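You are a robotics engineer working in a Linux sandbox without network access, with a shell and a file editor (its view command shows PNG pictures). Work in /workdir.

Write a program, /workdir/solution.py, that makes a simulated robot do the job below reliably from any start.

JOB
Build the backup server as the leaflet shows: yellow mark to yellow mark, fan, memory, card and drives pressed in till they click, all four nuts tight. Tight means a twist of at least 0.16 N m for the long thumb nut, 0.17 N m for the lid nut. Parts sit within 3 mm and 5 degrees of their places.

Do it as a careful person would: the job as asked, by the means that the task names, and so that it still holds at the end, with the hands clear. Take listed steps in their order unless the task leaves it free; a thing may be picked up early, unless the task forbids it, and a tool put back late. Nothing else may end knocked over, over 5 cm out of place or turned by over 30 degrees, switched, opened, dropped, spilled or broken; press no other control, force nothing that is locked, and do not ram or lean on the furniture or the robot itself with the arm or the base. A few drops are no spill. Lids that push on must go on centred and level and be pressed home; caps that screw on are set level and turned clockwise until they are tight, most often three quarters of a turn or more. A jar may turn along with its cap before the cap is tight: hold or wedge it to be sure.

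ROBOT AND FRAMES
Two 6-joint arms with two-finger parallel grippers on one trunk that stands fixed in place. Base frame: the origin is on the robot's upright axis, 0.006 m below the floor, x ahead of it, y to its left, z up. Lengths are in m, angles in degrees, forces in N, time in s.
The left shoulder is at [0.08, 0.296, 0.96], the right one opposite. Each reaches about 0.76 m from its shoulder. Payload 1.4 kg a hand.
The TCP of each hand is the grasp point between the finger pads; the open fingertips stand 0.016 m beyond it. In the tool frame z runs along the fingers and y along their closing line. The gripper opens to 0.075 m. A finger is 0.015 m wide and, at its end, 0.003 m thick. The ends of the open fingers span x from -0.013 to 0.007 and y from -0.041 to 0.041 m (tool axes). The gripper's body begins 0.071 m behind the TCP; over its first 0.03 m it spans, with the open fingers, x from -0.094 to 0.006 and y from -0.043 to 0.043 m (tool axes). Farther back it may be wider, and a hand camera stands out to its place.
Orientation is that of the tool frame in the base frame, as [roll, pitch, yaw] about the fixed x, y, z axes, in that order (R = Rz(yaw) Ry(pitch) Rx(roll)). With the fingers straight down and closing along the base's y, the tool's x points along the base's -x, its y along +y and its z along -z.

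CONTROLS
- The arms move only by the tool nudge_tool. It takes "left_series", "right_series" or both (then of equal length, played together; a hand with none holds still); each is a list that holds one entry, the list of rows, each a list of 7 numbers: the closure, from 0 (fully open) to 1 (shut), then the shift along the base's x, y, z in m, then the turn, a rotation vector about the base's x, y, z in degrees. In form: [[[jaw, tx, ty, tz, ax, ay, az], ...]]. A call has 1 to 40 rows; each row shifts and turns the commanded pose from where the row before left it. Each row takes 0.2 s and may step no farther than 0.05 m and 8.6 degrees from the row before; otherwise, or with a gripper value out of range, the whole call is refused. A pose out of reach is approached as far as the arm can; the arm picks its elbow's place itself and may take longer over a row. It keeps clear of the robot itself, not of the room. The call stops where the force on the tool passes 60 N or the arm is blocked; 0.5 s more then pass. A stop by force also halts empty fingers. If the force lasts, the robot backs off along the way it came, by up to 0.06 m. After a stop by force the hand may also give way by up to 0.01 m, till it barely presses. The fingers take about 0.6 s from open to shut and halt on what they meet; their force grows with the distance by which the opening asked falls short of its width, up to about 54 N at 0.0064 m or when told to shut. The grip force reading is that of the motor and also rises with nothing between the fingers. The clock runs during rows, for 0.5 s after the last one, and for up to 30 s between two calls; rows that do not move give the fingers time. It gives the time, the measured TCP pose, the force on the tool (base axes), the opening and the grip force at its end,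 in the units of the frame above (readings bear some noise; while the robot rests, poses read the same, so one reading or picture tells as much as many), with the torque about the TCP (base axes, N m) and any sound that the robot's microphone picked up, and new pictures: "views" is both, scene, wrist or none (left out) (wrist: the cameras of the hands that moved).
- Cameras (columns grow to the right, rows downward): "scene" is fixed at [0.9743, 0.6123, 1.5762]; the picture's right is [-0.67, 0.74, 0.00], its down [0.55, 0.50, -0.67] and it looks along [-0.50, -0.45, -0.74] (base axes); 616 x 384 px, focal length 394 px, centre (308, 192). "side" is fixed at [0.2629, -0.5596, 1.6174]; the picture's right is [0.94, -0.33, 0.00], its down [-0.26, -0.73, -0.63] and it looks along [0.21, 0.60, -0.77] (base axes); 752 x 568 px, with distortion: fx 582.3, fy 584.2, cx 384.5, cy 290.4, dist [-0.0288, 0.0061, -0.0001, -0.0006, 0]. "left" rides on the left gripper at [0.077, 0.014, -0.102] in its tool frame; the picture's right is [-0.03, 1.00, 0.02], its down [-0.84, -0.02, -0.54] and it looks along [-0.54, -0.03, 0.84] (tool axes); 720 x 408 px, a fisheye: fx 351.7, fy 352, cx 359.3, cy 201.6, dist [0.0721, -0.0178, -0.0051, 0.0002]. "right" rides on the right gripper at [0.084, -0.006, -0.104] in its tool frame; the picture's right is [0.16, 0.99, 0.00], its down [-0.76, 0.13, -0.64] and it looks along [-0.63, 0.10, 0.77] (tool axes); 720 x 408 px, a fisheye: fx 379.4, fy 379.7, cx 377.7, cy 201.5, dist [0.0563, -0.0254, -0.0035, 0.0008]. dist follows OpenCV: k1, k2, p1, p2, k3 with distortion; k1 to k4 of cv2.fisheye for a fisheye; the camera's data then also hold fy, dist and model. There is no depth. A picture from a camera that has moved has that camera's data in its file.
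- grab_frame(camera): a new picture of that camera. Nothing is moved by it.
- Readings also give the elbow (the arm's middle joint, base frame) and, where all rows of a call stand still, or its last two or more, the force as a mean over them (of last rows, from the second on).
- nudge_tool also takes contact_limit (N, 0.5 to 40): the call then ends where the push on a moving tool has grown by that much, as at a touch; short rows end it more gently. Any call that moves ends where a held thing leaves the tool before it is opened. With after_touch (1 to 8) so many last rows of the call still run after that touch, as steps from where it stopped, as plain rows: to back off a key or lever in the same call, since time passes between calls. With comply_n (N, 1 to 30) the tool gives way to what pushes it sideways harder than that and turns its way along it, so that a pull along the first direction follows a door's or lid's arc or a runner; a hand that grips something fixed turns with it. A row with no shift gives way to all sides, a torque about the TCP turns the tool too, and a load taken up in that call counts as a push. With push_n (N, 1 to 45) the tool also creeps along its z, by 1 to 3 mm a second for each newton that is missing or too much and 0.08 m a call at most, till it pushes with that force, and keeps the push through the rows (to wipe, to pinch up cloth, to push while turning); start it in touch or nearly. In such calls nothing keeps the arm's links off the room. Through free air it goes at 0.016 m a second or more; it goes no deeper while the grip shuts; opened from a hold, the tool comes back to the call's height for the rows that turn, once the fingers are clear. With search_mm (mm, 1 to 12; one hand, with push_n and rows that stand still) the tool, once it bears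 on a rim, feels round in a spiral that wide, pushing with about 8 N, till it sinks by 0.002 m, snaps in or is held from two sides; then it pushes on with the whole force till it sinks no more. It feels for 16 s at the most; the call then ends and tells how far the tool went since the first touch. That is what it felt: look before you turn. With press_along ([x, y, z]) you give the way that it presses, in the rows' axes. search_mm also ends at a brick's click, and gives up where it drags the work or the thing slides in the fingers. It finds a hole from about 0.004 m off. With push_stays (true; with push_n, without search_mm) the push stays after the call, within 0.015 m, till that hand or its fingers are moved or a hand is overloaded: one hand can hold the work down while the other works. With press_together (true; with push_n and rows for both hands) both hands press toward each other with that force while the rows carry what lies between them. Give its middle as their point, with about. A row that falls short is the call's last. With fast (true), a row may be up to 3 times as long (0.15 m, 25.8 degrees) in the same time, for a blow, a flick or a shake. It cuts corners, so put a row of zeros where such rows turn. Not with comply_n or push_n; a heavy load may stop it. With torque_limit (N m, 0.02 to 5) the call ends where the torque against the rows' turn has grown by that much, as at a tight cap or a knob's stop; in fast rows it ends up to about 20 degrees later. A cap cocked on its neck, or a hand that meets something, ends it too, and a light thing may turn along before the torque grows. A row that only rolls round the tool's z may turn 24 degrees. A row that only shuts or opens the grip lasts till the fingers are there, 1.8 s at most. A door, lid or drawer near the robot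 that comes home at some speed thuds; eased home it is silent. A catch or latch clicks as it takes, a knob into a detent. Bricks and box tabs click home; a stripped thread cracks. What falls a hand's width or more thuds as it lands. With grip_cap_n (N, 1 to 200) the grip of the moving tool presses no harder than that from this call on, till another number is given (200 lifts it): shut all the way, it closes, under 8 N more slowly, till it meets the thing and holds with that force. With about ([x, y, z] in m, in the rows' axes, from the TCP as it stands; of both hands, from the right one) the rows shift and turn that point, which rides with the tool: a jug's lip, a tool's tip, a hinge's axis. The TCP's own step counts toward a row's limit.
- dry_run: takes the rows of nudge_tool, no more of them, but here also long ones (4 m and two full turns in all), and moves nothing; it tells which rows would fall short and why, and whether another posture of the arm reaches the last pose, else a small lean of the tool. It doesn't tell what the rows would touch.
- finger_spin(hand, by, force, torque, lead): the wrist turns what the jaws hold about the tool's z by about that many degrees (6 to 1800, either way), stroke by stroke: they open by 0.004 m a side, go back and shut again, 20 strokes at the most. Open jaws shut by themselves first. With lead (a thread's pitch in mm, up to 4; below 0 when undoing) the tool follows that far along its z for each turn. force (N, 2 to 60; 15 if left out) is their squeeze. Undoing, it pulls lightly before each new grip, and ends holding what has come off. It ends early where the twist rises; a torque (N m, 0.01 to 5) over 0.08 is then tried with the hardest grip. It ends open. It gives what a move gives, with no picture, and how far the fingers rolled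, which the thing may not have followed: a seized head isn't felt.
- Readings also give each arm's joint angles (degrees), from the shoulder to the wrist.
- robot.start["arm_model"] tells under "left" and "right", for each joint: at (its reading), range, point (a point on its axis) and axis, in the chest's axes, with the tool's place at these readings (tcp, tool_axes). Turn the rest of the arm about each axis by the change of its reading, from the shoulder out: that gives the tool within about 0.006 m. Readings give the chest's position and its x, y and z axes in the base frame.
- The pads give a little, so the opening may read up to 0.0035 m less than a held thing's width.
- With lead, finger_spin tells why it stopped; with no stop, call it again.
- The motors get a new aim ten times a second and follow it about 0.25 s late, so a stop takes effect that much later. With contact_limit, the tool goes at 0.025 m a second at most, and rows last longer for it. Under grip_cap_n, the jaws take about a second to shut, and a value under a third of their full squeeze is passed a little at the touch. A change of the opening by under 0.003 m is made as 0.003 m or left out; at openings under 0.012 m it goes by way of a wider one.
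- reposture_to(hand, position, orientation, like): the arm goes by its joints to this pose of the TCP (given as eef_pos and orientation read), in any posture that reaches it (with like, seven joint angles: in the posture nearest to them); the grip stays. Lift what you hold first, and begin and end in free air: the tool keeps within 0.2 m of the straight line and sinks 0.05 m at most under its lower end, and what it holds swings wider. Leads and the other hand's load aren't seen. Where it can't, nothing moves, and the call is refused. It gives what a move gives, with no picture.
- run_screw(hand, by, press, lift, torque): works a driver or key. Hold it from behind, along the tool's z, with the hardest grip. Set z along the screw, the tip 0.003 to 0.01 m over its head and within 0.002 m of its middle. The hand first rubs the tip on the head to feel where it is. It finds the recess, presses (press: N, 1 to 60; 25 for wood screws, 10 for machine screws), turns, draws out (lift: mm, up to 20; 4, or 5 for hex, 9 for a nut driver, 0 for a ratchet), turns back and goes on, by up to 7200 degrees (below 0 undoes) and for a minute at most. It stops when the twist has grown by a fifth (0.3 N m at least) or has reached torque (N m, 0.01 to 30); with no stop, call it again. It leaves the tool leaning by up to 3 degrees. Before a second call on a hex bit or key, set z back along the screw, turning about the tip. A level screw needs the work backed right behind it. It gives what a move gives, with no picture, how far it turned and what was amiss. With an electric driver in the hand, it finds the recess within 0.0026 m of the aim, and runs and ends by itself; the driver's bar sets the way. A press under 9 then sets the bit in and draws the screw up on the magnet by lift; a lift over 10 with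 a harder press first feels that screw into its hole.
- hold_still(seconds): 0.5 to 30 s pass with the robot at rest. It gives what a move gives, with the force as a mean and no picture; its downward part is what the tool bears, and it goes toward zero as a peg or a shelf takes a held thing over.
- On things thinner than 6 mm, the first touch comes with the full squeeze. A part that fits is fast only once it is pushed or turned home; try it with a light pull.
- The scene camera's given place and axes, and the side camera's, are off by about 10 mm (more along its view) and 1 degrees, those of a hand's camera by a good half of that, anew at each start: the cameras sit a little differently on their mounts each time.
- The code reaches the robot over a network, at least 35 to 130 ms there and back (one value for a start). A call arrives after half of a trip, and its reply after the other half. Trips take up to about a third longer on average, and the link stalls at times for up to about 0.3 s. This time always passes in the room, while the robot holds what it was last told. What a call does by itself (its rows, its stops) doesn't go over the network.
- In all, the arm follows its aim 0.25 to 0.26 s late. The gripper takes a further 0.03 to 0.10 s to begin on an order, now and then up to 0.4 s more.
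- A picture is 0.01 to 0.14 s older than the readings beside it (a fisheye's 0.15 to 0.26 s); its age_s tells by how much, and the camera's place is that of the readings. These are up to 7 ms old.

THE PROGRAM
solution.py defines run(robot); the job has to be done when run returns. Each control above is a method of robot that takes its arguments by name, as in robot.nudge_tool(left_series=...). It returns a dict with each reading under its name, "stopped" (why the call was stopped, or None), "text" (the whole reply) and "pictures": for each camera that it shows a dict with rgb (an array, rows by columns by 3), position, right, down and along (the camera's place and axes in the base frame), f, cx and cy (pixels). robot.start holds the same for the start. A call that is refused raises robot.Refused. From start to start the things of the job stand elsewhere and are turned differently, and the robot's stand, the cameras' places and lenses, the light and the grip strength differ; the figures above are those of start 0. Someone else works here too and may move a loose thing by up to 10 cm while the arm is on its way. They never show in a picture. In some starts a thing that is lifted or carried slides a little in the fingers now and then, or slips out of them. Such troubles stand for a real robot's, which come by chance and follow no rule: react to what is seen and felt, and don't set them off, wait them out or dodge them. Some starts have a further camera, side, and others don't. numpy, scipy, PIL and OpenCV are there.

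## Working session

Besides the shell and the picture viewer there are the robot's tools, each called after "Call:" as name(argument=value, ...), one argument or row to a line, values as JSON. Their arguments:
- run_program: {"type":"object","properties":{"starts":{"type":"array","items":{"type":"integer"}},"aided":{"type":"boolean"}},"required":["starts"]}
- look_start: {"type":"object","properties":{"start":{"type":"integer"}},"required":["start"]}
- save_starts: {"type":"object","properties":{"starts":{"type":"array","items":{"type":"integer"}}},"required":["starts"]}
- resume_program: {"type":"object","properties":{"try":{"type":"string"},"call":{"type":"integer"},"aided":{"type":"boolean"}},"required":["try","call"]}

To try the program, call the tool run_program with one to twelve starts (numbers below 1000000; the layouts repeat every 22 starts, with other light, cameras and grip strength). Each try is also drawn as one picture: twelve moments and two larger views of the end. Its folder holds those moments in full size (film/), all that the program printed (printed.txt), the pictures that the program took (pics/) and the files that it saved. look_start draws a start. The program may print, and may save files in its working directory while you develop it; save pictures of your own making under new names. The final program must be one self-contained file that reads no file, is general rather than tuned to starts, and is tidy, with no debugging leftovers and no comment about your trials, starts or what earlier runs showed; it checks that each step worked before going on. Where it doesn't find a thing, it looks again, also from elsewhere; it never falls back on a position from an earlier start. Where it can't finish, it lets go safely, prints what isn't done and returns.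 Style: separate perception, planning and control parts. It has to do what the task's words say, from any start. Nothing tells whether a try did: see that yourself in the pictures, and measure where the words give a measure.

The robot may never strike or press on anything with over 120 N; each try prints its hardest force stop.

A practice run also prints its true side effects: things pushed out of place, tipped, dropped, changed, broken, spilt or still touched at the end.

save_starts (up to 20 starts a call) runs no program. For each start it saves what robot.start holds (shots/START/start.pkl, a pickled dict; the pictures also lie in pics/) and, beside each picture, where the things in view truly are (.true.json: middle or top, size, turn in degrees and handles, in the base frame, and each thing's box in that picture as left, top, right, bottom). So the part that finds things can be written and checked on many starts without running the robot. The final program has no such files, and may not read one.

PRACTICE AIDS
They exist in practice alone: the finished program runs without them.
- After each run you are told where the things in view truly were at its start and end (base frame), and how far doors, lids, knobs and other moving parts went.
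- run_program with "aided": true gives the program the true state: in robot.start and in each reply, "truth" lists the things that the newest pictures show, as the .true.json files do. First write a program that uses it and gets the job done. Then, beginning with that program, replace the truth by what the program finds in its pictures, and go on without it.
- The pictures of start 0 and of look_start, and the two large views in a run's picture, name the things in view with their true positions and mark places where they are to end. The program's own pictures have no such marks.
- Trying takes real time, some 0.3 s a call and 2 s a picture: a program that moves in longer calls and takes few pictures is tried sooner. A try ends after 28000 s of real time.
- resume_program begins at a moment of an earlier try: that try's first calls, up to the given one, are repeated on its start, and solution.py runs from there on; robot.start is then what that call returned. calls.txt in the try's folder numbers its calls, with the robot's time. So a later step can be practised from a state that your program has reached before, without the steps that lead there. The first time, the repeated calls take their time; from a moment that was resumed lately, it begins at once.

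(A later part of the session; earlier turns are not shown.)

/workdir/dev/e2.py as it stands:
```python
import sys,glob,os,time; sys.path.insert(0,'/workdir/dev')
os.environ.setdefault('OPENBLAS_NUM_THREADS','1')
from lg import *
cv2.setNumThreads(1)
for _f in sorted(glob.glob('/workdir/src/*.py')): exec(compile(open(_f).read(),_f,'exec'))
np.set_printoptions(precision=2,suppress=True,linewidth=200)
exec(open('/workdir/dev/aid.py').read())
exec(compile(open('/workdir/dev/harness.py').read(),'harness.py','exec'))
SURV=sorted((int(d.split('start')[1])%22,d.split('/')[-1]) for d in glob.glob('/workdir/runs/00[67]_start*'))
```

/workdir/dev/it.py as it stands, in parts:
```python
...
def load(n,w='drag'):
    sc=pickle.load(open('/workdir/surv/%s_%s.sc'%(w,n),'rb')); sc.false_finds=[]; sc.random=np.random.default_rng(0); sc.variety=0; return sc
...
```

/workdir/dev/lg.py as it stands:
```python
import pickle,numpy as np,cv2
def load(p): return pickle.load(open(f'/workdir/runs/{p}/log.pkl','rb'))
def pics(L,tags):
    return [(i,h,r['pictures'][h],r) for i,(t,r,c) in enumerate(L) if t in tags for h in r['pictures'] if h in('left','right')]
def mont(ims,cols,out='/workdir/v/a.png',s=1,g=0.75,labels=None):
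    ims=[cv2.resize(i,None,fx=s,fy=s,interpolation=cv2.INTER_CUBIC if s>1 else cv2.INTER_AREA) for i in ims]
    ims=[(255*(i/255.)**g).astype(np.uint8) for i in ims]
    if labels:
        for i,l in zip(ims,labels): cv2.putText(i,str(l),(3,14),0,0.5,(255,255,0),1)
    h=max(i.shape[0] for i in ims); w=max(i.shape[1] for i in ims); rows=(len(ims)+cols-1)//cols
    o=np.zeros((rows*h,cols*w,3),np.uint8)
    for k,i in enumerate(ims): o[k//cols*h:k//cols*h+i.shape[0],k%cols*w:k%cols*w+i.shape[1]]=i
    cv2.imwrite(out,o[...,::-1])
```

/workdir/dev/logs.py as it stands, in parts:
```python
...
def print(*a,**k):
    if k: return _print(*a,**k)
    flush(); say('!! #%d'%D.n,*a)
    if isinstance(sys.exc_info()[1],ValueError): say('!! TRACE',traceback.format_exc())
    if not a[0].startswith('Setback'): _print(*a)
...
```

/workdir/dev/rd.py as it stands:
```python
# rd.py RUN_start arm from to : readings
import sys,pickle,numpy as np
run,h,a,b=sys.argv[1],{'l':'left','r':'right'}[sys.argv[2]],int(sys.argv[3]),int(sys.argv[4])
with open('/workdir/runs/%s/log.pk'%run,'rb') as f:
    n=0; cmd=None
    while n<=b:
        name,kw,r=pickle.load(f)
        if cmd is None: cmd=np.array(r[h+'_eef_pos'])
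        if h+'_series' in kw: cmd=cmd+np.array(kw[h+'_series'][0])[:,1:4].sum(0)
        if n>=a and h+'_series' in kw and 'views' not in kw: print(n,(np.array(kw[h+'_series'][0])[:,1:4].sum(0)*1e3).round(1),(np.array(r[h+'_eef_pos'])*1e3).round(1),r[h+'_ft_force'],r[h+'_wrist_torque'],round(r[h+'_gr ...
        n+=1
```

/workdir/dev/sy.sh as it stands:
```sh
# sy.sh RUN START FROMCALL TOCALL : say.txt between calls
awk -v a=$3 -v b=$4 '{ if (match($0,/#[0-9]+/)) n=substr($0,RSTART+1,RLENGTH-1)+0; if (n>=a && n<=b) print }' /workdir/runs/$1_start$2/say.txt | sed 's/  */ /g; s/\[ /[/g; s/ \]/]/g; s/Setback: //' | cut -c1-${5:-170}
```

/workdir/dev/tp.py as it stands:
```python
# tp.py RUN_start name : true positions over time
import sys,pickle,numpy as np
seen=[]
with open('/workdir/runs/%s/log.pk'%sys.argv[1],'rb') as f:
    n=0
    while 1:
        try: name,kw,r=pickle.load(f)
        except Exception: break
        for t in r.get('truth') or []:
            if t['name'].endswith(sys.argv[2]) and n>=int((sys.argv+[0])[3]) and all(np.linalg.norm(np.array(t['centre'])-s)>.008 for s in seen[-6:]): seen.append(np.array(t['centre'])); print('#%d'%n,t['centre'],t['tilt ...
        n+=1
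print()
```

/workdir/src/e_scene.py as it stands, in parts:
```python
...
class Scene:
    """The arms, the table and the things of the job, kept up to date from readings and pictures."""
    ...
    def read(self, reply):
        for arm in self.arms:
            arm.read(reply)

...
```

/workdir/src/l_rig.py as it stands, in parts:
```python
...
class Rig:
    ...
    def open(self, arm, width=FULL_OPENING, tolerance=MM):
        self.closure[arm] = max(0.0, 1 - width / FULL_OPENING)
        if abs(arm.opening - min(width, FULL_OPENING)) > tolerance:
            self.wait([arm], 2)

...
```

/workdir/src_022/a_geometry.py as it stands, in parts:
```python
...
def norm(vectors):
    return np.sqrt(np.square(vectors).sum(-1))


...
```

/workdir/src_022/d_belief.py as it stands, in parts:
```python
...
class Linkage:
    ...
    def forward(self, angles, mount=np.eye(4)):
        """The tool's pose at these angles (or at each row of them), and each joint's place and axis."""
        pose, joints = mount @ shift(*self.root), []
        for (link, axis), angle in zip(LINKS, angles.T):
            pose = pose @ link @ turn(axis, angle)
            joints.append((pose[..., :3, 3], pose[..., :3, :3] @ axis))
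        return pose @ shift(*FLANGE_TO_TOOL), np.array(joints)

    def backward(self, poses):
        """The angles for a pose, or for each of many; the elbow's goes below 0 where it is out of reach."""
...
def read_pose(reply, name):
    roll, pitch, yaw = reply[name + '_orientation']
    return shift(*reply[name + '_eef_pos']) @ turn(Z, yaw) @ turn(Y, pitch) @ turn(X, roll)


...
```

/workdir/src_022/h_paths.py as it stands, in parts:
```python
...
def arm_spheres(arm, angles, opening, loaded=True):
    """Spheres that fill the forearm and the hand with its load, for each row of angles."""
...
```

```bash
cd /workdir/dev && cat > bd2.py <<'EOF'
from e2 import *
import pickle
out,ok=pickle.load(open('/tmp/bd.pk','rb'))
st=pickle.load(open(sorted(glob.glob('/workdir/shots/*/start.pkl'))[0],'rb'))
sc=Scene(st); A={a.name:a for a in sc.arms}
with open('/workdir/runs/023_start171/log.pk','rb') as f:
    for n in range(213): r=pickle.load(f)[2]
print(r['right_joint angles'],A['right'].linkage.backward(read_pose(r,'right')))
def ang(r): a=np.delete(np.array(r),2,-1); a[...,4]=SG*(a[...,4]-90); return a
SG=np.sign(A['right'].linkage.backward(read_pose(r,'right'))[4])
seen=[]
def worst(arm,a,w):
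    S=arm_spheres(arm,a,w); q=np.maximum(np.stack([S[...,0]-.125,abs(S[...,1])-.12,S[...,2]-1.05],-1),0); d=norm(q)-S[...,3]; i=d.argmin(1); k=np.arange(len(S)); return d[k,i],S[k,i],i-S.shape[1]
for h,what,run,n,l,r,wl,wr in out:
    if 'body' not in what: continue
    a=ang(l if h=='left' else r)
    if any(h==k and abs(a-b).max()<6 for k,b in seen): continue
    seen.append((h,a)); d,s,i=worst(A[h],a[None],wl if h=='left' else wr); J=A[h].linkage.forward(a)[1][:,0]; print(run[:3],run[9:],n,h[0],a.round(),'%.0f'%(d[0]*1e3),(s[0]*1e3).round(),i,'elbow',(J[2]*1e3).round(),'wrist',(J[3]*1e3).round())
print(TRUNK)
EOF
python bd2.py | sed 's/  */ /g; s/\. / /g; s/\[ /[/g'| cut -c1-220
```

```text
[63.2, 47.8, 0.0, 127.7, -74.0, 123.4, 10.5] [63.17 47.81 113.95 -60.28 33.39 10.48]
016 45 922 r [-28 -2 151 35 0 61.] 85 [153 -228 889 26.] [-11] elbow [68 -304 1224.] wrist [183 -367 1008.]
016 45 928 r [-28 -0 154 29 5 61.] 86 [148 -230 868 26.] [-11] elbow [76 -309 1224.] wrist [176 -363 999.]
016 45 931 r [-8 -14 136 60 4 -8.] 165 [141 -311 1136 45.] [-5] elbow [14 -294 1215.] wrist [227 -322 1083.]
016 78 37 r [73 55 56 66 15 -86.] -8 [156 18 1070 45.] [-6] elbow [129 -73 1110.] wrist [198 152 1019.]
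016 78 61 r [67 67 38 76 10 -71.] -8 [161 -55 1060 45.] [-8] elbow [162 -57 1062.] wrist [256 168 996.]
017 87 1151 r [30 21 136 12 5 14.] 73 [140 -217 822 26.] [-12] elbow [160 -244 1206.] wrist [247 -194 975.]
018 100 813 l [-51 41 140 42 -56 38.] 1 [135 166 867 46.] [-13] elbow [181 151 1160.] wrist [179 154 908.]
018 100 889 l [-46 43 129 73 -49 1.] 8 [171 147 880 46.] [-13] elbow [198 154 1152.] wrist [222 129 902.]
018 88 927 l [-46 49 130 68 -52 15.] 6 [161 158 860 46.] [-13] elbow [212 142 1132.] wrist [214 140 880.]
018 88 987 l [-40 40 134 51 -48 56.] 27 [180 168 874 46.] [-13] elbow [207 177 1161.] wrist [224 162 910.]
018 88 988 l [-40 35 135 58 -49 55.] 26 [180 167 893 46.] [-13] elbow [191 190 1176.] wrist [226 161 928.]
018 94 491 r [43 30 120 20 10 43.] 1 [152 -99 813 26.] [-12] elbow [172 -197 1189.] wrist [264 -112 970.]
019 131 1124 r [34 25 129 12 9 28.] 28 [157 -164 811 26.] [-12] elbow [169 -226 1199.] wrist [260 -165 972.]
020 145 517 r [17 19 141 6 5 21.] 81 [139 -226 816 26.] [-12] elbow [163 -268 1209.] wrist [244 -243 971.]
020 145 661 r [46 36 104 20 18 37.] 57 [208 -51 799 26.] [-12] elbow [182 -172 1172.] wrist [293 -57 977.]
020 145 706 r [46 36 108 12 20 35.] 61 [221 -130 1093 45.] [-6] elbow [180 -175 1175.] wrist [284 -65 973.]
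020 145 726 r [47 35 110 6 23 33.] 57 [217 -132 1091 45.] [-6] elbow [179 -175 1175.] wrist [277 -71 967.]
022 162 806 l [-41 46 139 53 -72 28.] 25 [141 189 859 46.] [-13] elbow [218 164 1145.] wrist [202 178 894.]
023 171 212 r [63 48 128 -74 33 10.] -10 [160 -100 1035 45.] [-6] elbow [157 -108 1137.] wrist [166 -90 886.]
<sol.Solid object at 0x7eff3a9d2900>
```

```bash
cd /workdir/dev && sed -i 's/a\[...,4\]=SG\*(a\[...,4\]-90); return a/a[...,4]=SG*(a[...,4]-90); return a+(0,0,-13.73,13.73,0,0)/' bd2.py && python bd2.py | sed 's/  */ /g; s/\. / /g; s/\[ /[/g'| cut -c1-220
```

```text
[63.2, 47.8, 0.0, 127.7, -74.0, 123.4, 10.5] [63.17 47.81 113.95 -60.28 33.39 10.48]
016 45 922 r [-28 -2 137 49 0 61.] 122 [194 -251 926 26.] [-11] elbow [68 -304 1224.] wrist [225 -389 1045.]
016 45 928 r [-28 -0 140 43 5 61.] 124 [192 -254 902 26.] [-11] elbow [76 -309 1224.] wrist [220 -387 1032.]
016 45 931 r [-8 -14 122 74 4 -8.] 177 [203 -297 980 16.] [-16] elbow [14 -294 1215.] wrist [252 -325 1138.]
016 78 37 r [73 55 42 80 15 -86.] 9 [143 -24 1101 45.] [-7] elbow [129 -73 1110.] wrist [202 166 1077.]
016 78 61 r [67 67 24 90 10 -71.] -8 [161 -55 1059 45.] [-8] elbow [162 -57 1062.] wrist [259 176 1056.]
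017 87 1151 r [30 21 122 25 5 14.] 68 [185 -192 853 26.] [-12] elbow [160 -244 1206.] wrist [293 -168 1006.]
018 100 813 l [-51 41 126 56 -56 38.] 1 [172 120 873 46.] [-13] elbow [181 151 1160.] wrist [217 107 914.]
018 100 889 l [-46 43 115 87 -49 1.] 40 [211 104 895 46.] [-13] elbow [198 154 1152.] wrist [262 87 917.]
018 88 927 l [-46 49 117 82 -52 15.] 31 [202 115 867 46.] [-13] elbow [212 142 1132.] wrist [255 97 888.]
018 88 987 l [-40 40 121 65 -48 56.] 55 [225 130 886 46.] [-13] elbow [207 177 1161.] wrist [270 125 922.]
018 88 988 l [-40 35 121 71 -49 55.] 54 [224 130 910 46.] [-13] elbow [191 190 1176.] wrist [270 124 946.]
018 94 491 r [43 30 106 33 10 43.] 36 [187 -66 849 26.] [-12] elbow [172 -197 1189.] wrist [300 -79 1006.]
019 131 1124 r [34 25 115 25 9 28.] 49 [198 -135 843 26.] [-12] elbow [169 -226 1199.] wrist [302 -136 1005.]
020 145 517 r [17 19 127 20 5 21.] 85 [190 -210 842 26.] [-12] elbow [163 -268 1209.] wrist [295 -227 998.]
020 145 661 r [46 36 90 34 18 37.] 81 [209 -142 1141 45.] [-7] elbow [182 -172 1172.] wrist [322 -27 1021.]
020 145 706 r [46 36 94 26 20 35.] 78 [233 -117 1110 45.] [-6] elbow [180 -175 1175.] wrist [314 -34 1015.]
020 145 726 r [47 35 96 20 23 33.] 74 [229 -119 1107 45.] [-6] elbow [179 -175 1175.] wrist [308 -38 1007.]
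022 162 806 l [-41 46 126 66 -72 28.] 22 [186 150 861 46.] [-13] elbow [218 164 1145.] wrist [247 139 896.]
023 171 212 r [63 48 114 -60 33 10.] 1 [171 -79 1040 45.] [-6] elbow [157 -108 1137.] wrist [193 -37 898.]
<sol.Solid object at 0x7fb5c5f36900>
```

```bash
cd /workdir/dev && python rd.py 023_start170 l 1046 1053; python tp.py 023_start170 "lid nut" | cut -c1-900; python - <<'EOF'
import pickle,numpy as np
np.set_printoptions(precision=0,suppress=True,linewidth=200)
with open('/workdir/runs/023_start170/log.pk','rb') as f:
    for n in range(1053): name,kw,r=pickle.load(f)
R=np.array(kw['left_series'][0]); print((R[:,1:]*[1e3,1e3,1e3,1,1,1]).T); print(r['left_grip_width'])
EOF
grep -h 'left the tool\|slipped out' ../runs/0[12]*/say.txt | grep '^!!' | wc -l;  grep 'left the tool\|slipped out' ../runs/0[12]*/say.txt | grep '!!' | cut -c9-100
```

```text
1046 [-2.4 -0.3 -3. ] [393.4 252.3 768.2] [-0.4, -0.4, 1.1] [0.03, 0.04, 0.04] 42.1
1048 [-0.6 -0.6 -5.9] [392.6 251.9 761.9] [0.5, 0.4, 1.3] [0.02, 0.05, -0.04] 42.1
1049 [0. 0. 0.] [392.5 252.4 761.6] [-0.9, 0.0, 0.6] [0.02, -0.02, -0.01] 21.3
1050 [ 0.5  0.7 36.1] [390.  252.5 792.1] [0.4, -0.8, -2.2] [0.03, -0.04, -0.03] 21.3
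1052 [  -9.3 -105.6   99.3] [384.2 156.4 915.2] [-0.2, -0.1, 0.1] [0.0, -0.01, 0.04] 0.0
#0 [0.394, 0.104, 0.753] 0; #0 [0.369, 0.041, 0.753] 0; #51 [0.366, 0.038, 0.778] 1; #53 [0.48, -0.333, 0.786] 0; #56 [0.478, -0.337, 0.768] 0; #76 [0.394, 0.105, 0.784] 0; #78 [0.391, 0.252, 0.78] 5; #81 [0.387, 0.253, 0.755] 11; #83 [0.391, 0.252, 0.762] 11; #104 [0.482, -0.342, 0.761] 0; #874 [0.41, -0.336, 0.761] 0; #992 [0.466, -0.336, 0.761] 0; #1052 [0.161, 0.059, 0.055] 180; #1085 [0.476, -0.339, 0.794] 0; #1087 [0.376, 0.14, 0.892] 1; #1090 [0.377, 0.142, 0.87] 3; #1100 [0.375, 0.144, 0.859] 0; 
[[ -4.  -1.  -1.  -1.  -0.  -0.  -0.   0.   0.   0.   0.   0.  -0.  -1.  -1.  -1.   0.  -0.  -0.]
 [ -3.  -3.  -6.  -6.  -6.  -6.  -6.  -6.  -7.  -7.  -7.  -8.  -8.  -9.  -9. -10.  -0.   0.   0.]
 [ -2.   4.   9.   9.   9.   9.   9.   9.   9.   9.   9.   9.   9.   9.   9.   9. -15.  -7.  -7.]
 [ -0.  -0.  -0.  -0.  -0.  -0.  -0.  -0.  -0.  -0.  -0.  -0.  -0.  -0.  -0.  -0.   0.   0.   0.]
 [  0.   0.   0.   0.   0.   0.   0.   0.   0.   0.   0.   0.   0.   0.   0.   0.   0.   0.   0.]
 [ -4.  -4.  -8.  -8.  -8.  -8.  -8.  -8.  -8.  -8.  -8.  -8.  -8.  -8.  -8.  -8.  -0.  -0.  -0.]]
0.0
26
016_start47/say.txt:!! Setback: stopped in row 6 (right hand): the held thing left the tool.
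016_start53/say.txt:!! Setback: stopped in row 13 (left hand): the held thing left the tool.
017_start71/say.txt:!! Setback: stopped in row 11 (left hand): the held thing left the tool.
017_start81/say.txt:!! Setback: stopped in row 12 (right hand): the held thing left the tool
017_start81/say.txt:!! Setback: stopped in row 13 (right hand): the held thing left the tool
017_start81/say.txt:!! Setback: stopped in row 12 (left hand): the held thing left the tool.
017_start81/say.txt:!! Setback: stopped in row 12 (left hand): the held thing left the tool.
017_start87/say.txt:!! Setback: stopped in row 13 (left hand): the held thing left the tool.
017_start87/say.txt:!! Setback: stopped in row 15 (left hand): the held thing left the tool.
017_start87/say.txt:!! Setback: stopped in row 11 (left hand): the held thing left the tool.
018_start100/say.txt:!! #281 Setback: stopped in row 12 (left hand): the held thing left the
018_start100/say.txt:!! #851 Setback: stopped in row 6 (right hand): the held thing left the
018_start104/say.txt:!! #162 Setback: stopped in row 6 (right hand): the held thing left the
018_start104/say.txt:!! #202 Setback: stopped in row 16 (right hand): the held thing left th
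018_start88/say.txt:!! #296 Setback: stopped in row 11 (left hand): the held thing left the 
018_start89/say.txt:!! #304 Setback: stopped in row 1 (right hand): the held thing left the 
018_start94/say.txt:!! #231 Setback: stopped in row 14 (left hand): the held thing left the 
018_start99/say.txt:!! #405 Setback: stopped in row 11 (left hand): the held thing left the 
019_start117/say.txt:!! #1154 Setback: stopped in row 1 (left hand): the held thing left the
019_start129/say.txt:!! #1068 Setback: stopped in row 24 (right hand): the held thing left t
019_start129/say.txt:!! #1122 Setback: stopped in row 7 (left hand): the held thing left the
020_start137/say.txt:!! #1366 Setback: stopped in row 9 (left hand): the held thing left the
022_start157/say.txt:!! #875 Setback: stopped in row 5 (right hand): the held thing left the
022_start160/say.txt:!! #78 Setback: stopped in row 2 (right hand): the held thing left the 
022_start162/say.txt:!! #1022 Setback: stopped in row 5 (right hand): the held thing left th
023_start170/say.txt:!! #1052 Setback: stopped in row 16 (left hand): the held thing left th
```

```bash
cd /workdir/dev && cat > sl.py <<'EOF'
import sys,glob,pickle,re,numpy as np
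for p in sorted(glob.glob('/workdir/runs/0[12]*/log.pk')):
  d=p[:-6]
  if int(p.split('/')[-2][:3])<int(sys.argv[1]): continue
  try: S=open(d+'say.txt').read()
  except Exception: continue
  if 'left the tool' not in S: continue
  L=[]
  with open(p,'rb') as f:
    while 1:
        try: name,kw,r=pickle.load(f)
        except Exception: break
        r.pop('pictures',None); L.append((kw,r))
  for n,(kw,r) in enumerate(L):
    m=re.search(r'row (\d+) \((\w+) hand\): the held thing left',r.get('stopped') or '')
    if not m: continue
    h=m[2]; R=np.array(kw[h+'_series'][0]); k=int(m[1]); 
    j=n-1
    while j>0 and not L[j][1].get('truth'): j-=1
    pos=np.array(L[j][1][h+'_eef_pos']); t=min(L[j][1]['truth'],key=lambda t:np.linalg.norm(np.array(t['centre'])-pos)+('frame' in t['name'] or 'board' in t['name']))
    g=n-1
    while g>0 and abs(L[g][1][h+'_grip_width']-L[n-1][1][h+'_grip_width'])<.004: g-=1
    before=[np.array(x['centre']) for kw2,r2 in L[:n] for x in r2.get('truth') or [] if x['name']==t['name']]
    after=[x for kw2,r2 in L[n+1:n+25] for x in r2.get('truth') or [] if x['name']==t['name'] and min(np.linalg.norm(np.array(before)-x['centre'],axis=1))>.004]
    print(p.split('/')[-2].replace('_start',':'),n,h[0],t['name'][-8:],'row %d/%d'%(k,len(R)),'at',np.round(r[h+'_eef_pos'],2),'w%.0f'%(L[n-1][1][h+'_grip_width']*1e3),'held %.0fs'%(r['t']-L[g][1]['t']),'->',(np.round(after[-1]['centre'],2),after[-1]['tilt']) if after else None)
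EOF
python sl.py 16 | sed 's/array//'
```

```text
016:44 883 r up drive row 4/4 at [ 0.48 -0.08  0.92] w18 held 44s -> (([ 0.48, -0.17,  0.79]), 22)
016:47 200 r eat sink row 6/6 at [ 0.37 -0.3   0.8 ] w52 held 4s -> (([ 0.37, -0.3 ,  0.76]), 0)
016:53 970 l lid nut row 13/15 at [0.33 0.07 0.85] w20 held 6s -> None
017:71 563 l humb nut row 11/14 at [0.46 0.04 0.82] w17 held 5s -> (([ 0.4 , -0.22,  0.76]), 89)
017:81 277 r humb nut row 12/14 at [ 0.41 -0.08  0.81] w16 held 6s -> None
017:81 294 r humb nut row 13/14 at [ 0.41 -0.08  0.81] w16 held 6s -> None
017:81 461 l humb nut row 12/15 at [ 0.38 -0.01  0.82] w16 held 5s -> None
017:81 478 l humb nut row 12/15 at [ 0.38 -0.01  0.82] w16 held 5s -> None
017:81 1067 r up drive row 7/7 at [ 0.48 -0.11  0.84] w8 held 83s -> (([ 0.46, -0.15,  0.78]), 33)
017:87 580 l humb nut row 13/15 at [0.42 0.12 0.82] w18 held 6s -> None
017:87 632 l humb nut row 15/15 at [0.43 0.14 0.82] w18 held 6s -> None
017:87 643 l humb nut row 11/15 at [0.43 0.12 0.82] w18 held 5s -> None
018:100 281 l humb nut row 12/15 at [0.37 0.07 0.81] w17 held 5s -> (([ 0.48, -0.21,  0.77]), 0)
018:100 851 r up drive row 6/6 at [ 0.55 -0.08  0.85] w9 held 4s -> None
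018:104 162 r rocessor row 6/6 at [ 0.41 -0.19  0.8 ] w39 held 6s -> None
018:104 202 r rocessor row 16/18 at [ 0.44 -0.    0.84] w38 held 10s -> (([ 0.41, -0.03,  0.76]), 16)
018:88 296 l humb nut row 11/14 at [0.41 0.08 0.82] w16 held 5s -> (([0.41, 0.09, 0.79]), 0)
018:89 304 r humb nut row 1/1 at [ 0.41 -0.06  0.82] w14 held 5s -> (([ 0.39, -0.04,  0.79]), 0)
018:94 231 l humb nut row 14/15 at [0.42 0.07 0.8 ] w16 held 6s -> None
018:99 405 l humb nut row 11/15 at [0.4  0.01 0.82] w16 held 6s -> None
019:117 1154 l lid nut row 1/1 at [0.33 0.3  0.78] w23 held 4s -> None
019:129 1064 r lid nut row 24/30 at [ 0.36 -0.28  0.77] w25 held 8s -> None
019:129 1122 l rver lid row 7/19 at [0.52 0.25 0.88] w14 held 6s -> (([0.51, 0.26, 0.76]), 0)
020:137 1366 l lid nut row 9/27 at [0.59 0.2  0.92] w22 held 67s -> (([0.57, 0.2 , 0.85]), 0)
022:157 872 r up drive row 5/8 at [ 0.37 -0.14  0.77] w23 held 8s -> None
022:160 78 r rocessor row 2/2 at [0.37 0.07 0.78] w36 held 29s -> (([0.46, 0.11, 0.94]), 89)
022:162 1022 r lid nut row 5/6 at [ 0.4  -0.33  0.78] w22 held 3s -> None
023:170 1052 l lid nut row 16/19 at [0.38 0.16 0.92] w21 held 9s -> (([0.16, 0.06, 0.06]), 180)
```

```bash
cd /workdir/dev && sh sy.sh 023 169 570 628 150 | grep -v 'checkpoint\|^ was\|press -\|strokes' | tail -22; python - <<'EOF'
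import pickle,numpy as np
last=None
with open('/workdir/runs/023_start169/log.pk','rb') as f:
    for n in range(850):
        name,kw,r=pickle.load(f)
        for t in r.get('truth') or []:
            if t['name'].endswith('drive') and t['centre'][1]>-.26 and t['centre'][1]<-.2:
                k=(tuple(t['centre']),t['tilt'])
                if last and (np.linalg.norm(np.subtract(k[0],last[0]))>.0015 or abs(k[1]-last[1])>1) or not last: print('prev',ln if last else '', '#%d'%n,k); last=k
                ln=n
EOF
```

```text
 #585 look l:frame 0.70/263 d0.3 r:frame 0.65/219 d0.8 r:sink 0.87/102 d0.4 l:sink 0.84/111 d0.3 l:fan 0.48/110 d3.4 r:fan 0.43/141 d1.6
 #586 look l:frame 0.73/262 d0.1 r:frame 0.68/219 d0.3 r:sink 0.84/101 d0.5 l:sink 0.85/111 d0.5 r:fan 0.48/143 d1.5 l:fan 0.38/124 d1.1
 #591 look l:frame 0.73/264 d0.2 r:frame 0.70/230 d0.9 r:sink 0.93/98 d0.5 l:sink 0.86/110 d0.5 r:fan 0.42/153 d1.4 l:fan 0.45/115 d2.7
 #595 look l:frame 0.71/268 d0.2 r:frame 0.68/227 d0.7 r:sink 0.94/96 d0.3 l:sink 0.82/113 d0.9 r:fan 0.47/143 d0.4 l:fan 0.49/129 d3.9
 #601 look r:frame 0.73/227 d0.7 l:frame 0.65/263 d0.2 r:sink 0.94/118 d0.3 l:sink 0.83/131 d0.4 l:fan 0.48/122 d0.2 r:fan 0.47/134 d0.3
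 #606 nudge_tool None | heard: snap
 pressed #607 True 
 #608 look r:frame 0.70/229 d1.6 l:frame 0.70/265 d0.1 r:sink 0.95/117 d0.6 l:sink 0.79/125 d0.4 r:fan 0.61/107 d1.9
* => fan est 0.0 0.0 0.0 true [1.1 0.9 0.8 90. 0.] click True lean 0.0
 step return_board 
 step bring_frame 
 step bring_board 
* STEP 5 memory module
* pick #611 modul r(lean 10 off 2 wedge 0) slant 11
 #614 look r:board 1.00/85 d0.7 r:modul 0.83/255 d9.1
 #619 look r:modul 0.81/174 d6.6
 miss [-0.1 1.6 1.1 0.1 -0.3 0.2]
 width 5.4/6.2 49.7
 lift 0 33
 #627 look r:modul 0.74/113 d12.9
 in hand [7.9 0.8 -4.2 0.3 3.3 -0.1]
 vantage True el 23 d 0.34 apart 104 cpu 0.3
prev  #0 ((0.639, -0.244, 0.786), 0)
prev 624 #625 ((0.652, -0.249, 0.763), 64)
prev 678 #679 ((0.655, -0.249, 0.755), 83)
prev 728 #729 ((0.657, -0.25, 0.762), 69)
prev 729 #730 ((0.656, -0.25, 0.755), 83)
prev 735 #736 ((0.658, -0.25, 0.755), 83)
prev 776 #777 ((0.613, -0.257, 0.754), 85)
prev 777 #778 ((0.603, -0.258, 0.754), 86)
prev 778 #779 ((0.599, -0.259, 0.754), 86)
```

```bash
cd /workdir && cat src/i_grasps.py; sed -n 92,137p src/b_models.py
```

```text
# =============================================================================
# Planning: grasps
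# =============================================================================

# Tool poses in a thing's axes, the widths between the fingers, and how much worse than the best each is.
Grasps = namedtuple('Grasps', 'poses widths costs')
Hold = namedtuple('Hold', 'arm pose width')
APPROACH = 0.035
PICK_SPREAD, RELEASE_SPREAD = 0.016, 0.007


@lru_cache(maxsize=None)
def grasps_of(arm, kind, scale):
    """All the ways in which the hand can close on a kind of thing."""
    rows = []
    for (middle, width, line, bites, cost), sign, lean in pairs(kind.pinches, SIDES, (*range(-180, 180, 10), -45, 45)):
        along = turn(line, lean)[:3, :3] @ (-X if line is Z else -Z)
        for rank, bite in enumerate(bites):
            pose = shift(*np.array(middle) * scale * MM + along * (bite * MM - FINGER_REACH))
            pose[:3, :3] = np.array([np.cross(sign * line, along), sign * line, along]).T
            if sign > 0 or not kind.round:
                rows.append((pose, width * scale * MM, cost + 0.5 * rank))
    poses, widths, costs = map(np.array, zip(*rows))
    body = [Body(kind.model, np.eye(4), scale)]
    free = hand_gaps(arm, poses, widths + 3 * MM, body) > -0.5 * MM
    for back in 0.5 * APPROACH, APPROACH:
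        free &= hand_gaps(arm, poses @ shift(z=-back), widths + PICK_SPREAD, body) > 0
    return Grasps(poses[free], widths[free], costs[free])


def crowding_costs(arm, poses, costs, openings, bodies, squeeze=0.0):
    """The costs of tool poses (any array of them), raised by how little room there is to come to them."""
    openings, costs = np.broadcast_to(openings, poses.shape[:-2]), costs + np.zeros(poses.shape[:-2])
    for back in 0, 0.7 * APPROACH:
        left = np.isfinite(costs)
        costs[left] += np.where(hand_gaps(arm, poses[left] @ shift(z=-back), openings[left], bodies) > -squeeze, 0, np.inf)
    left = np.isfinite(costs)
    costs[left] += np.logaddexp(0, -hand_gaps(arm, poses[left], openings[left], bodies, 0.16) / (2.5 * MM))
    return costs


def holding_costs(arm, poses, openings, bodies, rise, squeeze=0.0):
    """How awkward tool poses are to come to, to close or open at, and to rise from."""
    costs = strain(arm, poses) + 0.3 * (strain(arm, poses @ shift(z=-APPROACH), 0.2) + strain(arm, shift(z=rise) @ poses, 0.2))
    return crowding_costs(arm, poses, costs, openings, bodies + [OFF_LIMITS], squeeze)


def slant(poses):
    """How far the fingers are from pointing straight down, in degrees."""
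    return np.degrees(np.arccos(np.clip(-poses[..., 2, 2], -1, 1)))


def grasps_for(arm, thing):
    return grasps_of(arm, thing.kind, round(thing.scale * 50) / 50)


def present_hold(arm):
    return Hold(arm, inverse(arm.load.local), arm.opening + 2 * MM)


def twins_of(thing):
    """The turns that leave a thing as it is; a round one's begin where its y is level."""
    up = thing.pose[2, :3]
    return thing.kind.twins @ turn(Z, heading(up) if thing.kind.round else 0)


def squared(kind, local):
    """The pose, in the tool's axes, that a part takes when the pads close on it at a slant."""
    faces = local[:3, :3] * np.sign(local[1, :3])
    face = unit(Y - local[1, 2] * local[:3, 2]) if kind.round else faces[:, faces[1].argmax()]
    pinched = PADS if abs(face @ local[:3, 2]) > 0.7 else PADS - face * ((PADS - local[:3, 3]) @ face)
    return shift(y=-pinched[1]) @ turned_about(local, pinched, unit(np.cross(face, Y)), angle_between(face, Y))


def opening_for(width):
    return np.minimum(1.15 * width + PICK_SPREAD, FULL_OPENING)


def pick_costs(scene, arm, part, without=()):
    """For each grasp the cost of taking the part from where it lies, and the tool's pose in the part's axes.

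    Where the arm cannot come square to the part, it may come tipped or turned a little: the part then gives."""
    grasps, bodies = grasps_for(arm, part), scene.bodies(without=[part, *without])
    costs, poses = np.full(len(grasps.costs), np.inf), grasps.poses.copy()
    pads = part.pose @ twins_of(part)[:, None] @ grasps.poses @ shift(*PADS)
    stiffness = 4 if part.kind is PROCESSOR else 2.5 if part.kind in ON_EDGE else 0.7
    skews = sorted((stiffness * ((tip / 8) ** 2 + (twist / 9) ** 2), tip, twist) for tip, twist in pairs(range(-24, 25, 8), range(-24, 25, 12)))
    for extra, tip, twist in skews:
        if costs.min() > extra + 2:
            trials = turn(Z, twist) @ pads @ turn(X, tip)
            trials[..., 3] = pads[..., 3]
            trials = trials @ shift(*-PADS)
            found = holding_costs(arm, trials, opening_for(grasps.widths), bodies, 0.035) + np.square(slant(trials) / 60) + extra
            better = found.min(0) < costs
            costs[better], poses[better] = found.min(0)[better], inverse(part.pose) @ trials[found.argmin(0), range(len(costs))][better]
    return scene.varied(costs + grasps.costs), poses


def leverage_costs(seat, poses):
    """How much worse a part goes into its seat with each grasp than with one straight over its middle."""
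    off_centre = norm(carry(poses, [FINGERTIPS])[:, 0, :2])
    below_rim = np.maximum(seat.depth - carry(poses, BLADE_CORNERS)[..., 2].min(1) / MM, 0)
    pressing = (off_centre / 0.024) ** (4 if seat.kind in THIN else 2) + np.square(below_rim)
    return np.square(slant(poses) / 18) + (seat.kind is FAN) * (slant(poses) / 32) ** 4 + seat.clicks * pressing


def seat_costs(scene, arm, part, seat, poses, widths):
    """For each twin of the part and each grasp the cost of putting the part into the seat."""
    tools = scene.seat_pose(seat) @ part.kind.twins[:, None] @ poses
    costs = holding_costs(arm, tools, widths + RELEASE_SPREAD, scene.bodies(without=[part]), (seat.depth + 15) * MM, 3 * MM)
    return costs + leverage_costs(seat, poses)


def widest_stroke(scene, nut, seat):
    """The hold on a nut, and the falling angles about its stud, with which a hand can turn it farthest at a go."""
    bodies, pinch = scene.bodies(without=[nut]), nut.kind.pinches[0]
    angles, options = np.arange(720, 0, -15), []
    for arm, lean in pairs(scene.arms, (0, 8, 16, 25, 34, 42)):
        tips = (pinch.middle[2] * scene.scale - pinch.bites[0]) * MM
        hold = Hold(arm, shift(z=tips) @ turn(Y, 180 - lean) @ shift((3.5 - 0.2 * lean) * MM, 0, -FINGER_REACH),
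                    pinch.width * scene.scale * MM)
        poses = scene.seat_pose(seat) @ turn(Z, angles) @ hold.pose
        costs, own = holding_costs(arm, poses, hold.width + PICK_SPREAD, bodies, 0.01), scene.varied(lean / 8)
        for first, last in itertools.combinations(range(len(angles)), 2):
            options.append((own + costs[first:last + 1].sum() / 3 - (last - first), hold, angles[first:last + 1]))
    cost, hold, angles = cheapest(options)
    if not np.isfinite(cost):
        raise Setback(f'no hand can turn the {nut.kind.name}')
    return hold, angles


def touch_on(scene, part, seat, aside=np.zeros(3)):
    """The hold in which shut fingertips stand best on the top of a part, crosswise if it is narrow."""
    top = shift(*aside + part.kind.model.corners[:, 2].max() * scene.scale * Z)
    poses = top @ turn(Z, range(0, 360, 15))[:, None] @ turn(Y, range(150, 211, 10)) @ shift(z=-FINGER_REACH)
    poses, bodies = poses.reshape(-1, 4, 4), scene.bodies(without=[part])
    costs = np.array([holding_costs(arm, part.pose @ poses, 0.0, bodies, 0.02) for arm in scene.arms])
    costs += np.square(slant(poses) / 12) + 2 * np.square(poses[:, :3, 0] @ unit(np.array(seat.slot, float)))
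    if not np.isfinite(costs.min()):
        raise Setback(f'no hand gets to the top of the {part.kind.name}')
    side, index = np.unravel_index(costs.argmin(), costs.shape)
    return Hold(scene.arms[side], poses[index], 0.0)


def rake_costs(scene, arm, part, without=()):
    """The costs of standing the shut fingertips on a loose part in many ways, and the tool's poses in the part's axes."""
    top = part.middle * (1, 1, 0) + ground([part.body()], part.middle + carry(turn(Z, range(0, 360, 45)), [3 * MM * X])).max() * Z
    ways = pairs(range(-30, 31, 15), range(0, 76, 5), (0, -90, 90))
    poses = shift(*top) @ turn(Z, heading(top - arm.linkage.root)) @ [
        turn(Z, bearing) @ turn(Y, 180 - tilt) @ turn(Z, roll) @ shift(z=-FINGER_REACH) for bearing, tilt, roll in ways]
    costs = holding_costs(arm, poses, 0.0, scene.bodies(without=[part, *without]), 0.03) + np.square(slant(poses) / 40)
    return scene.varied(costs), inverse(part.pose) @ poses


def rake_way(scene, part):
    """The hold with which a part that no hand can take is dragged over level ground to where one can, and that move."""
    arm, bodies = min(scene.arms, key=lambda arm: norm(part.middle - arm.linkage.root)), scene.bodies(without=[part])
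    costs, holds = rake_costs(scene, arm, part)
    moves = carry(turn(Z, range(0, 360, 15)), np.outer(np.arange(0, 0.21, 0.01), X))
    foot = thinned(carry(part.pose, part.kind.model.skin * part.scale) * (1, 1, 0), 0.006)
    feet = moves[:, :, None] + foot + np.minimum(0.2 * norm(moves), 0.008)[..., None, None] * unit(foot - foot.mean(0))
    heights = ground(bodies, feet)
    uneven = np.maximum(heights.max(-1) - heights[0, 0].max(), heights[0, 0].min() - heights.min(-1)) > 1.5 * MM
    moves = moves[(np.cumsum(uneven | (scene.overhang(feet).max(-1) > -0.025), axis=1) == 0) & (norm(moves) > 0.035)]
    options = [(np.inf, None, None)]
    for move in sorted(thinned(moves, 0.035), key=lambda move: norm(part.middle + move - arm.linkage.root))[:16]:
        start = shift(*move) @ part.pose
        hauling = costs + holding_costs(arm, start @ holds, 0.0, bodies, 0.03)
        with scene.belief.on_trial():
            part.put(part.parent, start, AT_REST)
            options.append((hauling.min() / 3 + pick_costs(scene, arm, part)[0].min() + 20 * norm(move), holds[hauling.argmin()], move))
    cost, pose, move = cheapest(options)
    if not np.isfinite(cost):
        raise Setback(f'the {part.kind.name} cannot be drawn within reach')
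    return Hold(arm, pose, 0.0), move
    for a in SIDES:
        solids.append(box((a * 34.5, a * 45.3), 5.6, (4, 17.8), BLACK))
        solids += [box((x - 1.75, x + 1.75), (a * 33.2, a * 76.8), (4, 4.1), BLACK, plain=abs(x) < 90) for x in range(-90, 91, 10)]
    return solids


def parts_board_solids():
    solids = [box(120, 150, (0, 8), WOOD), box((-95, -73), (-117, -95), (8, 16), WOOD, plain=True)]
    racks = (-40, 45, 1.2, 6), (0, 45, 1.2, 6), (40, 12, 1.3, 8), (82, 35, 5.4, 20), (124, 35, 5.4, 20)
    for (y, span, gap, height), a, b in pairs(racks, SIDES, SIDES):
        x = -35 + a * span
        solids.append(box((x - 4, x + 4), (y + b * gap, y + b * (gap + 4.3)), (8, 8 + height), WOOD, plain=True))
    return solids


ANY_TURN = range(0, 360, 20)
FRAME = Kind('server frame', frame_solids(), spacing=2.5,
             pinches=[((a * 120, b * 88, 72), 10, turn(Z, yaw)[:3, 0], [10])
                      for a, b, yaw in pairs(SIDES, SIDES, range(0, 180, 30))])
PARTS_BOARD = Kind('parts board', parts_board_solids(), (0, 180), [((-84, -106, 13), 22, line, [4.5]) for line in (X, Y)], 4)
LID_BOARD = Kind('lid board', [box(110, 160, (0, 8.3), WOOD)], (0, 180), spacing=4)
PROCESSOR = Kind('processor', [box(18.75, 18.75, (0.8, 2.6), GREEN), box(15, 15, (2.6, 4.3), GREEN),
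                               box(15, 15, (4.3, 4.4), WHITE), corner_mark(-15, -15, 12.2, 4.4)],
                 pinches=[((0, 0, 2), 37.5, line, [3]) for line in (X, Y)], spacing=1.5)
SINK = Kind('heat sink', sink_solids(), (0, 180), [((0, 0, 14), 56, Y, [9, 5]), ((0, 0, 16), 56, X, [7], 1),
                                                   *(((a * 42, 0, 2), 22, Y, [1], 4) for a in SIDES)])
THUMB_NUT = Kind('long thumb nut', [cylinder(0, 0, 7.9, (0, 1.9), RED), cylinder(0, 0, 5.3, (1.9, 29), RED),
                                    cylinder(0, 0, 8.9, (29, 41.7), RED)],
                 ANY_TURN, [((0, 0, 35), 18, Y, [7]), ((0, 0, 15.5), 10.5, Y, [5], 0.5)], spacing=1.2)
FAN = Kind('processor fan', fan_solids(), (0, 90, 180, 270),
           [((x, 0, 9), 50, Y, [5, 2], abs(x) / 8) for x in (0, -16, 16)], spacing=1.5)
MEMORY = Kind('memory module', [box(66.5, 0.75, (0, 9), GOLD), box((-52, 66.3), 3.15, (9, 33), BLUE),
                                box((-66.3, -52), 3.15, (9, 33), YELLOW)],
              pinches=[*(((x, 0, 22), 6.5, Y, [9], abs(x) / 30) for x in (0, -24, 24, -54, 54)), ((0, 0, 16.5), 33, Z, [2], 3)])
CARD = Kind('network card', [box(0.8, 20, (0, 10.5), GOLD), box(0.8, (-24, 40.1), (10.5, 55.1), GREEN),
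                             box(6, (-12, 22), (26.4, 53), BLACK), box(6.9, (-40.1, -24), (16.1, 55), YELLOW)],
            pinches=[((0, 2, 44), 12, X, [11]), ((0, -33, 36), 14, X, [6], 1.5), ((0, -33, 34), 43, Z, [4], 2)],
            spacing=1.5)
DRIVE = Kind('backup drive', [box(4.75, 50.2, (0, 70), GREY), box(4.85, 35.2, (27.8, 53.3), WHITE),
                              box(4.85, 35.2, (53.3, 63.1), PURPLE)],
             (0, 180), [((0, y, 58), 9.5, X, [12, 4], abs(y) / 20) for y in (0, -36, 36)])
LID = Kind('server lid', lid_solids(), (0, 180), [((x, 0, 23), 13, Y, [11], abs(x) / 8) for x in (0, -36, 36)], spacing=4)
LID_NUT = Kind('lid nut', [cylinder(0, 0, 7.3, (0, 5), BRASS), cylinder(0, 0, 11, (5, 16.7), BRASS)],
               ANY_TURN, [((0, 0, 11), 22, Y, [6])], spacing=1.2)
THIN = MEMORY, CARD
ON_EDGE = *THIN, DRIVE
```

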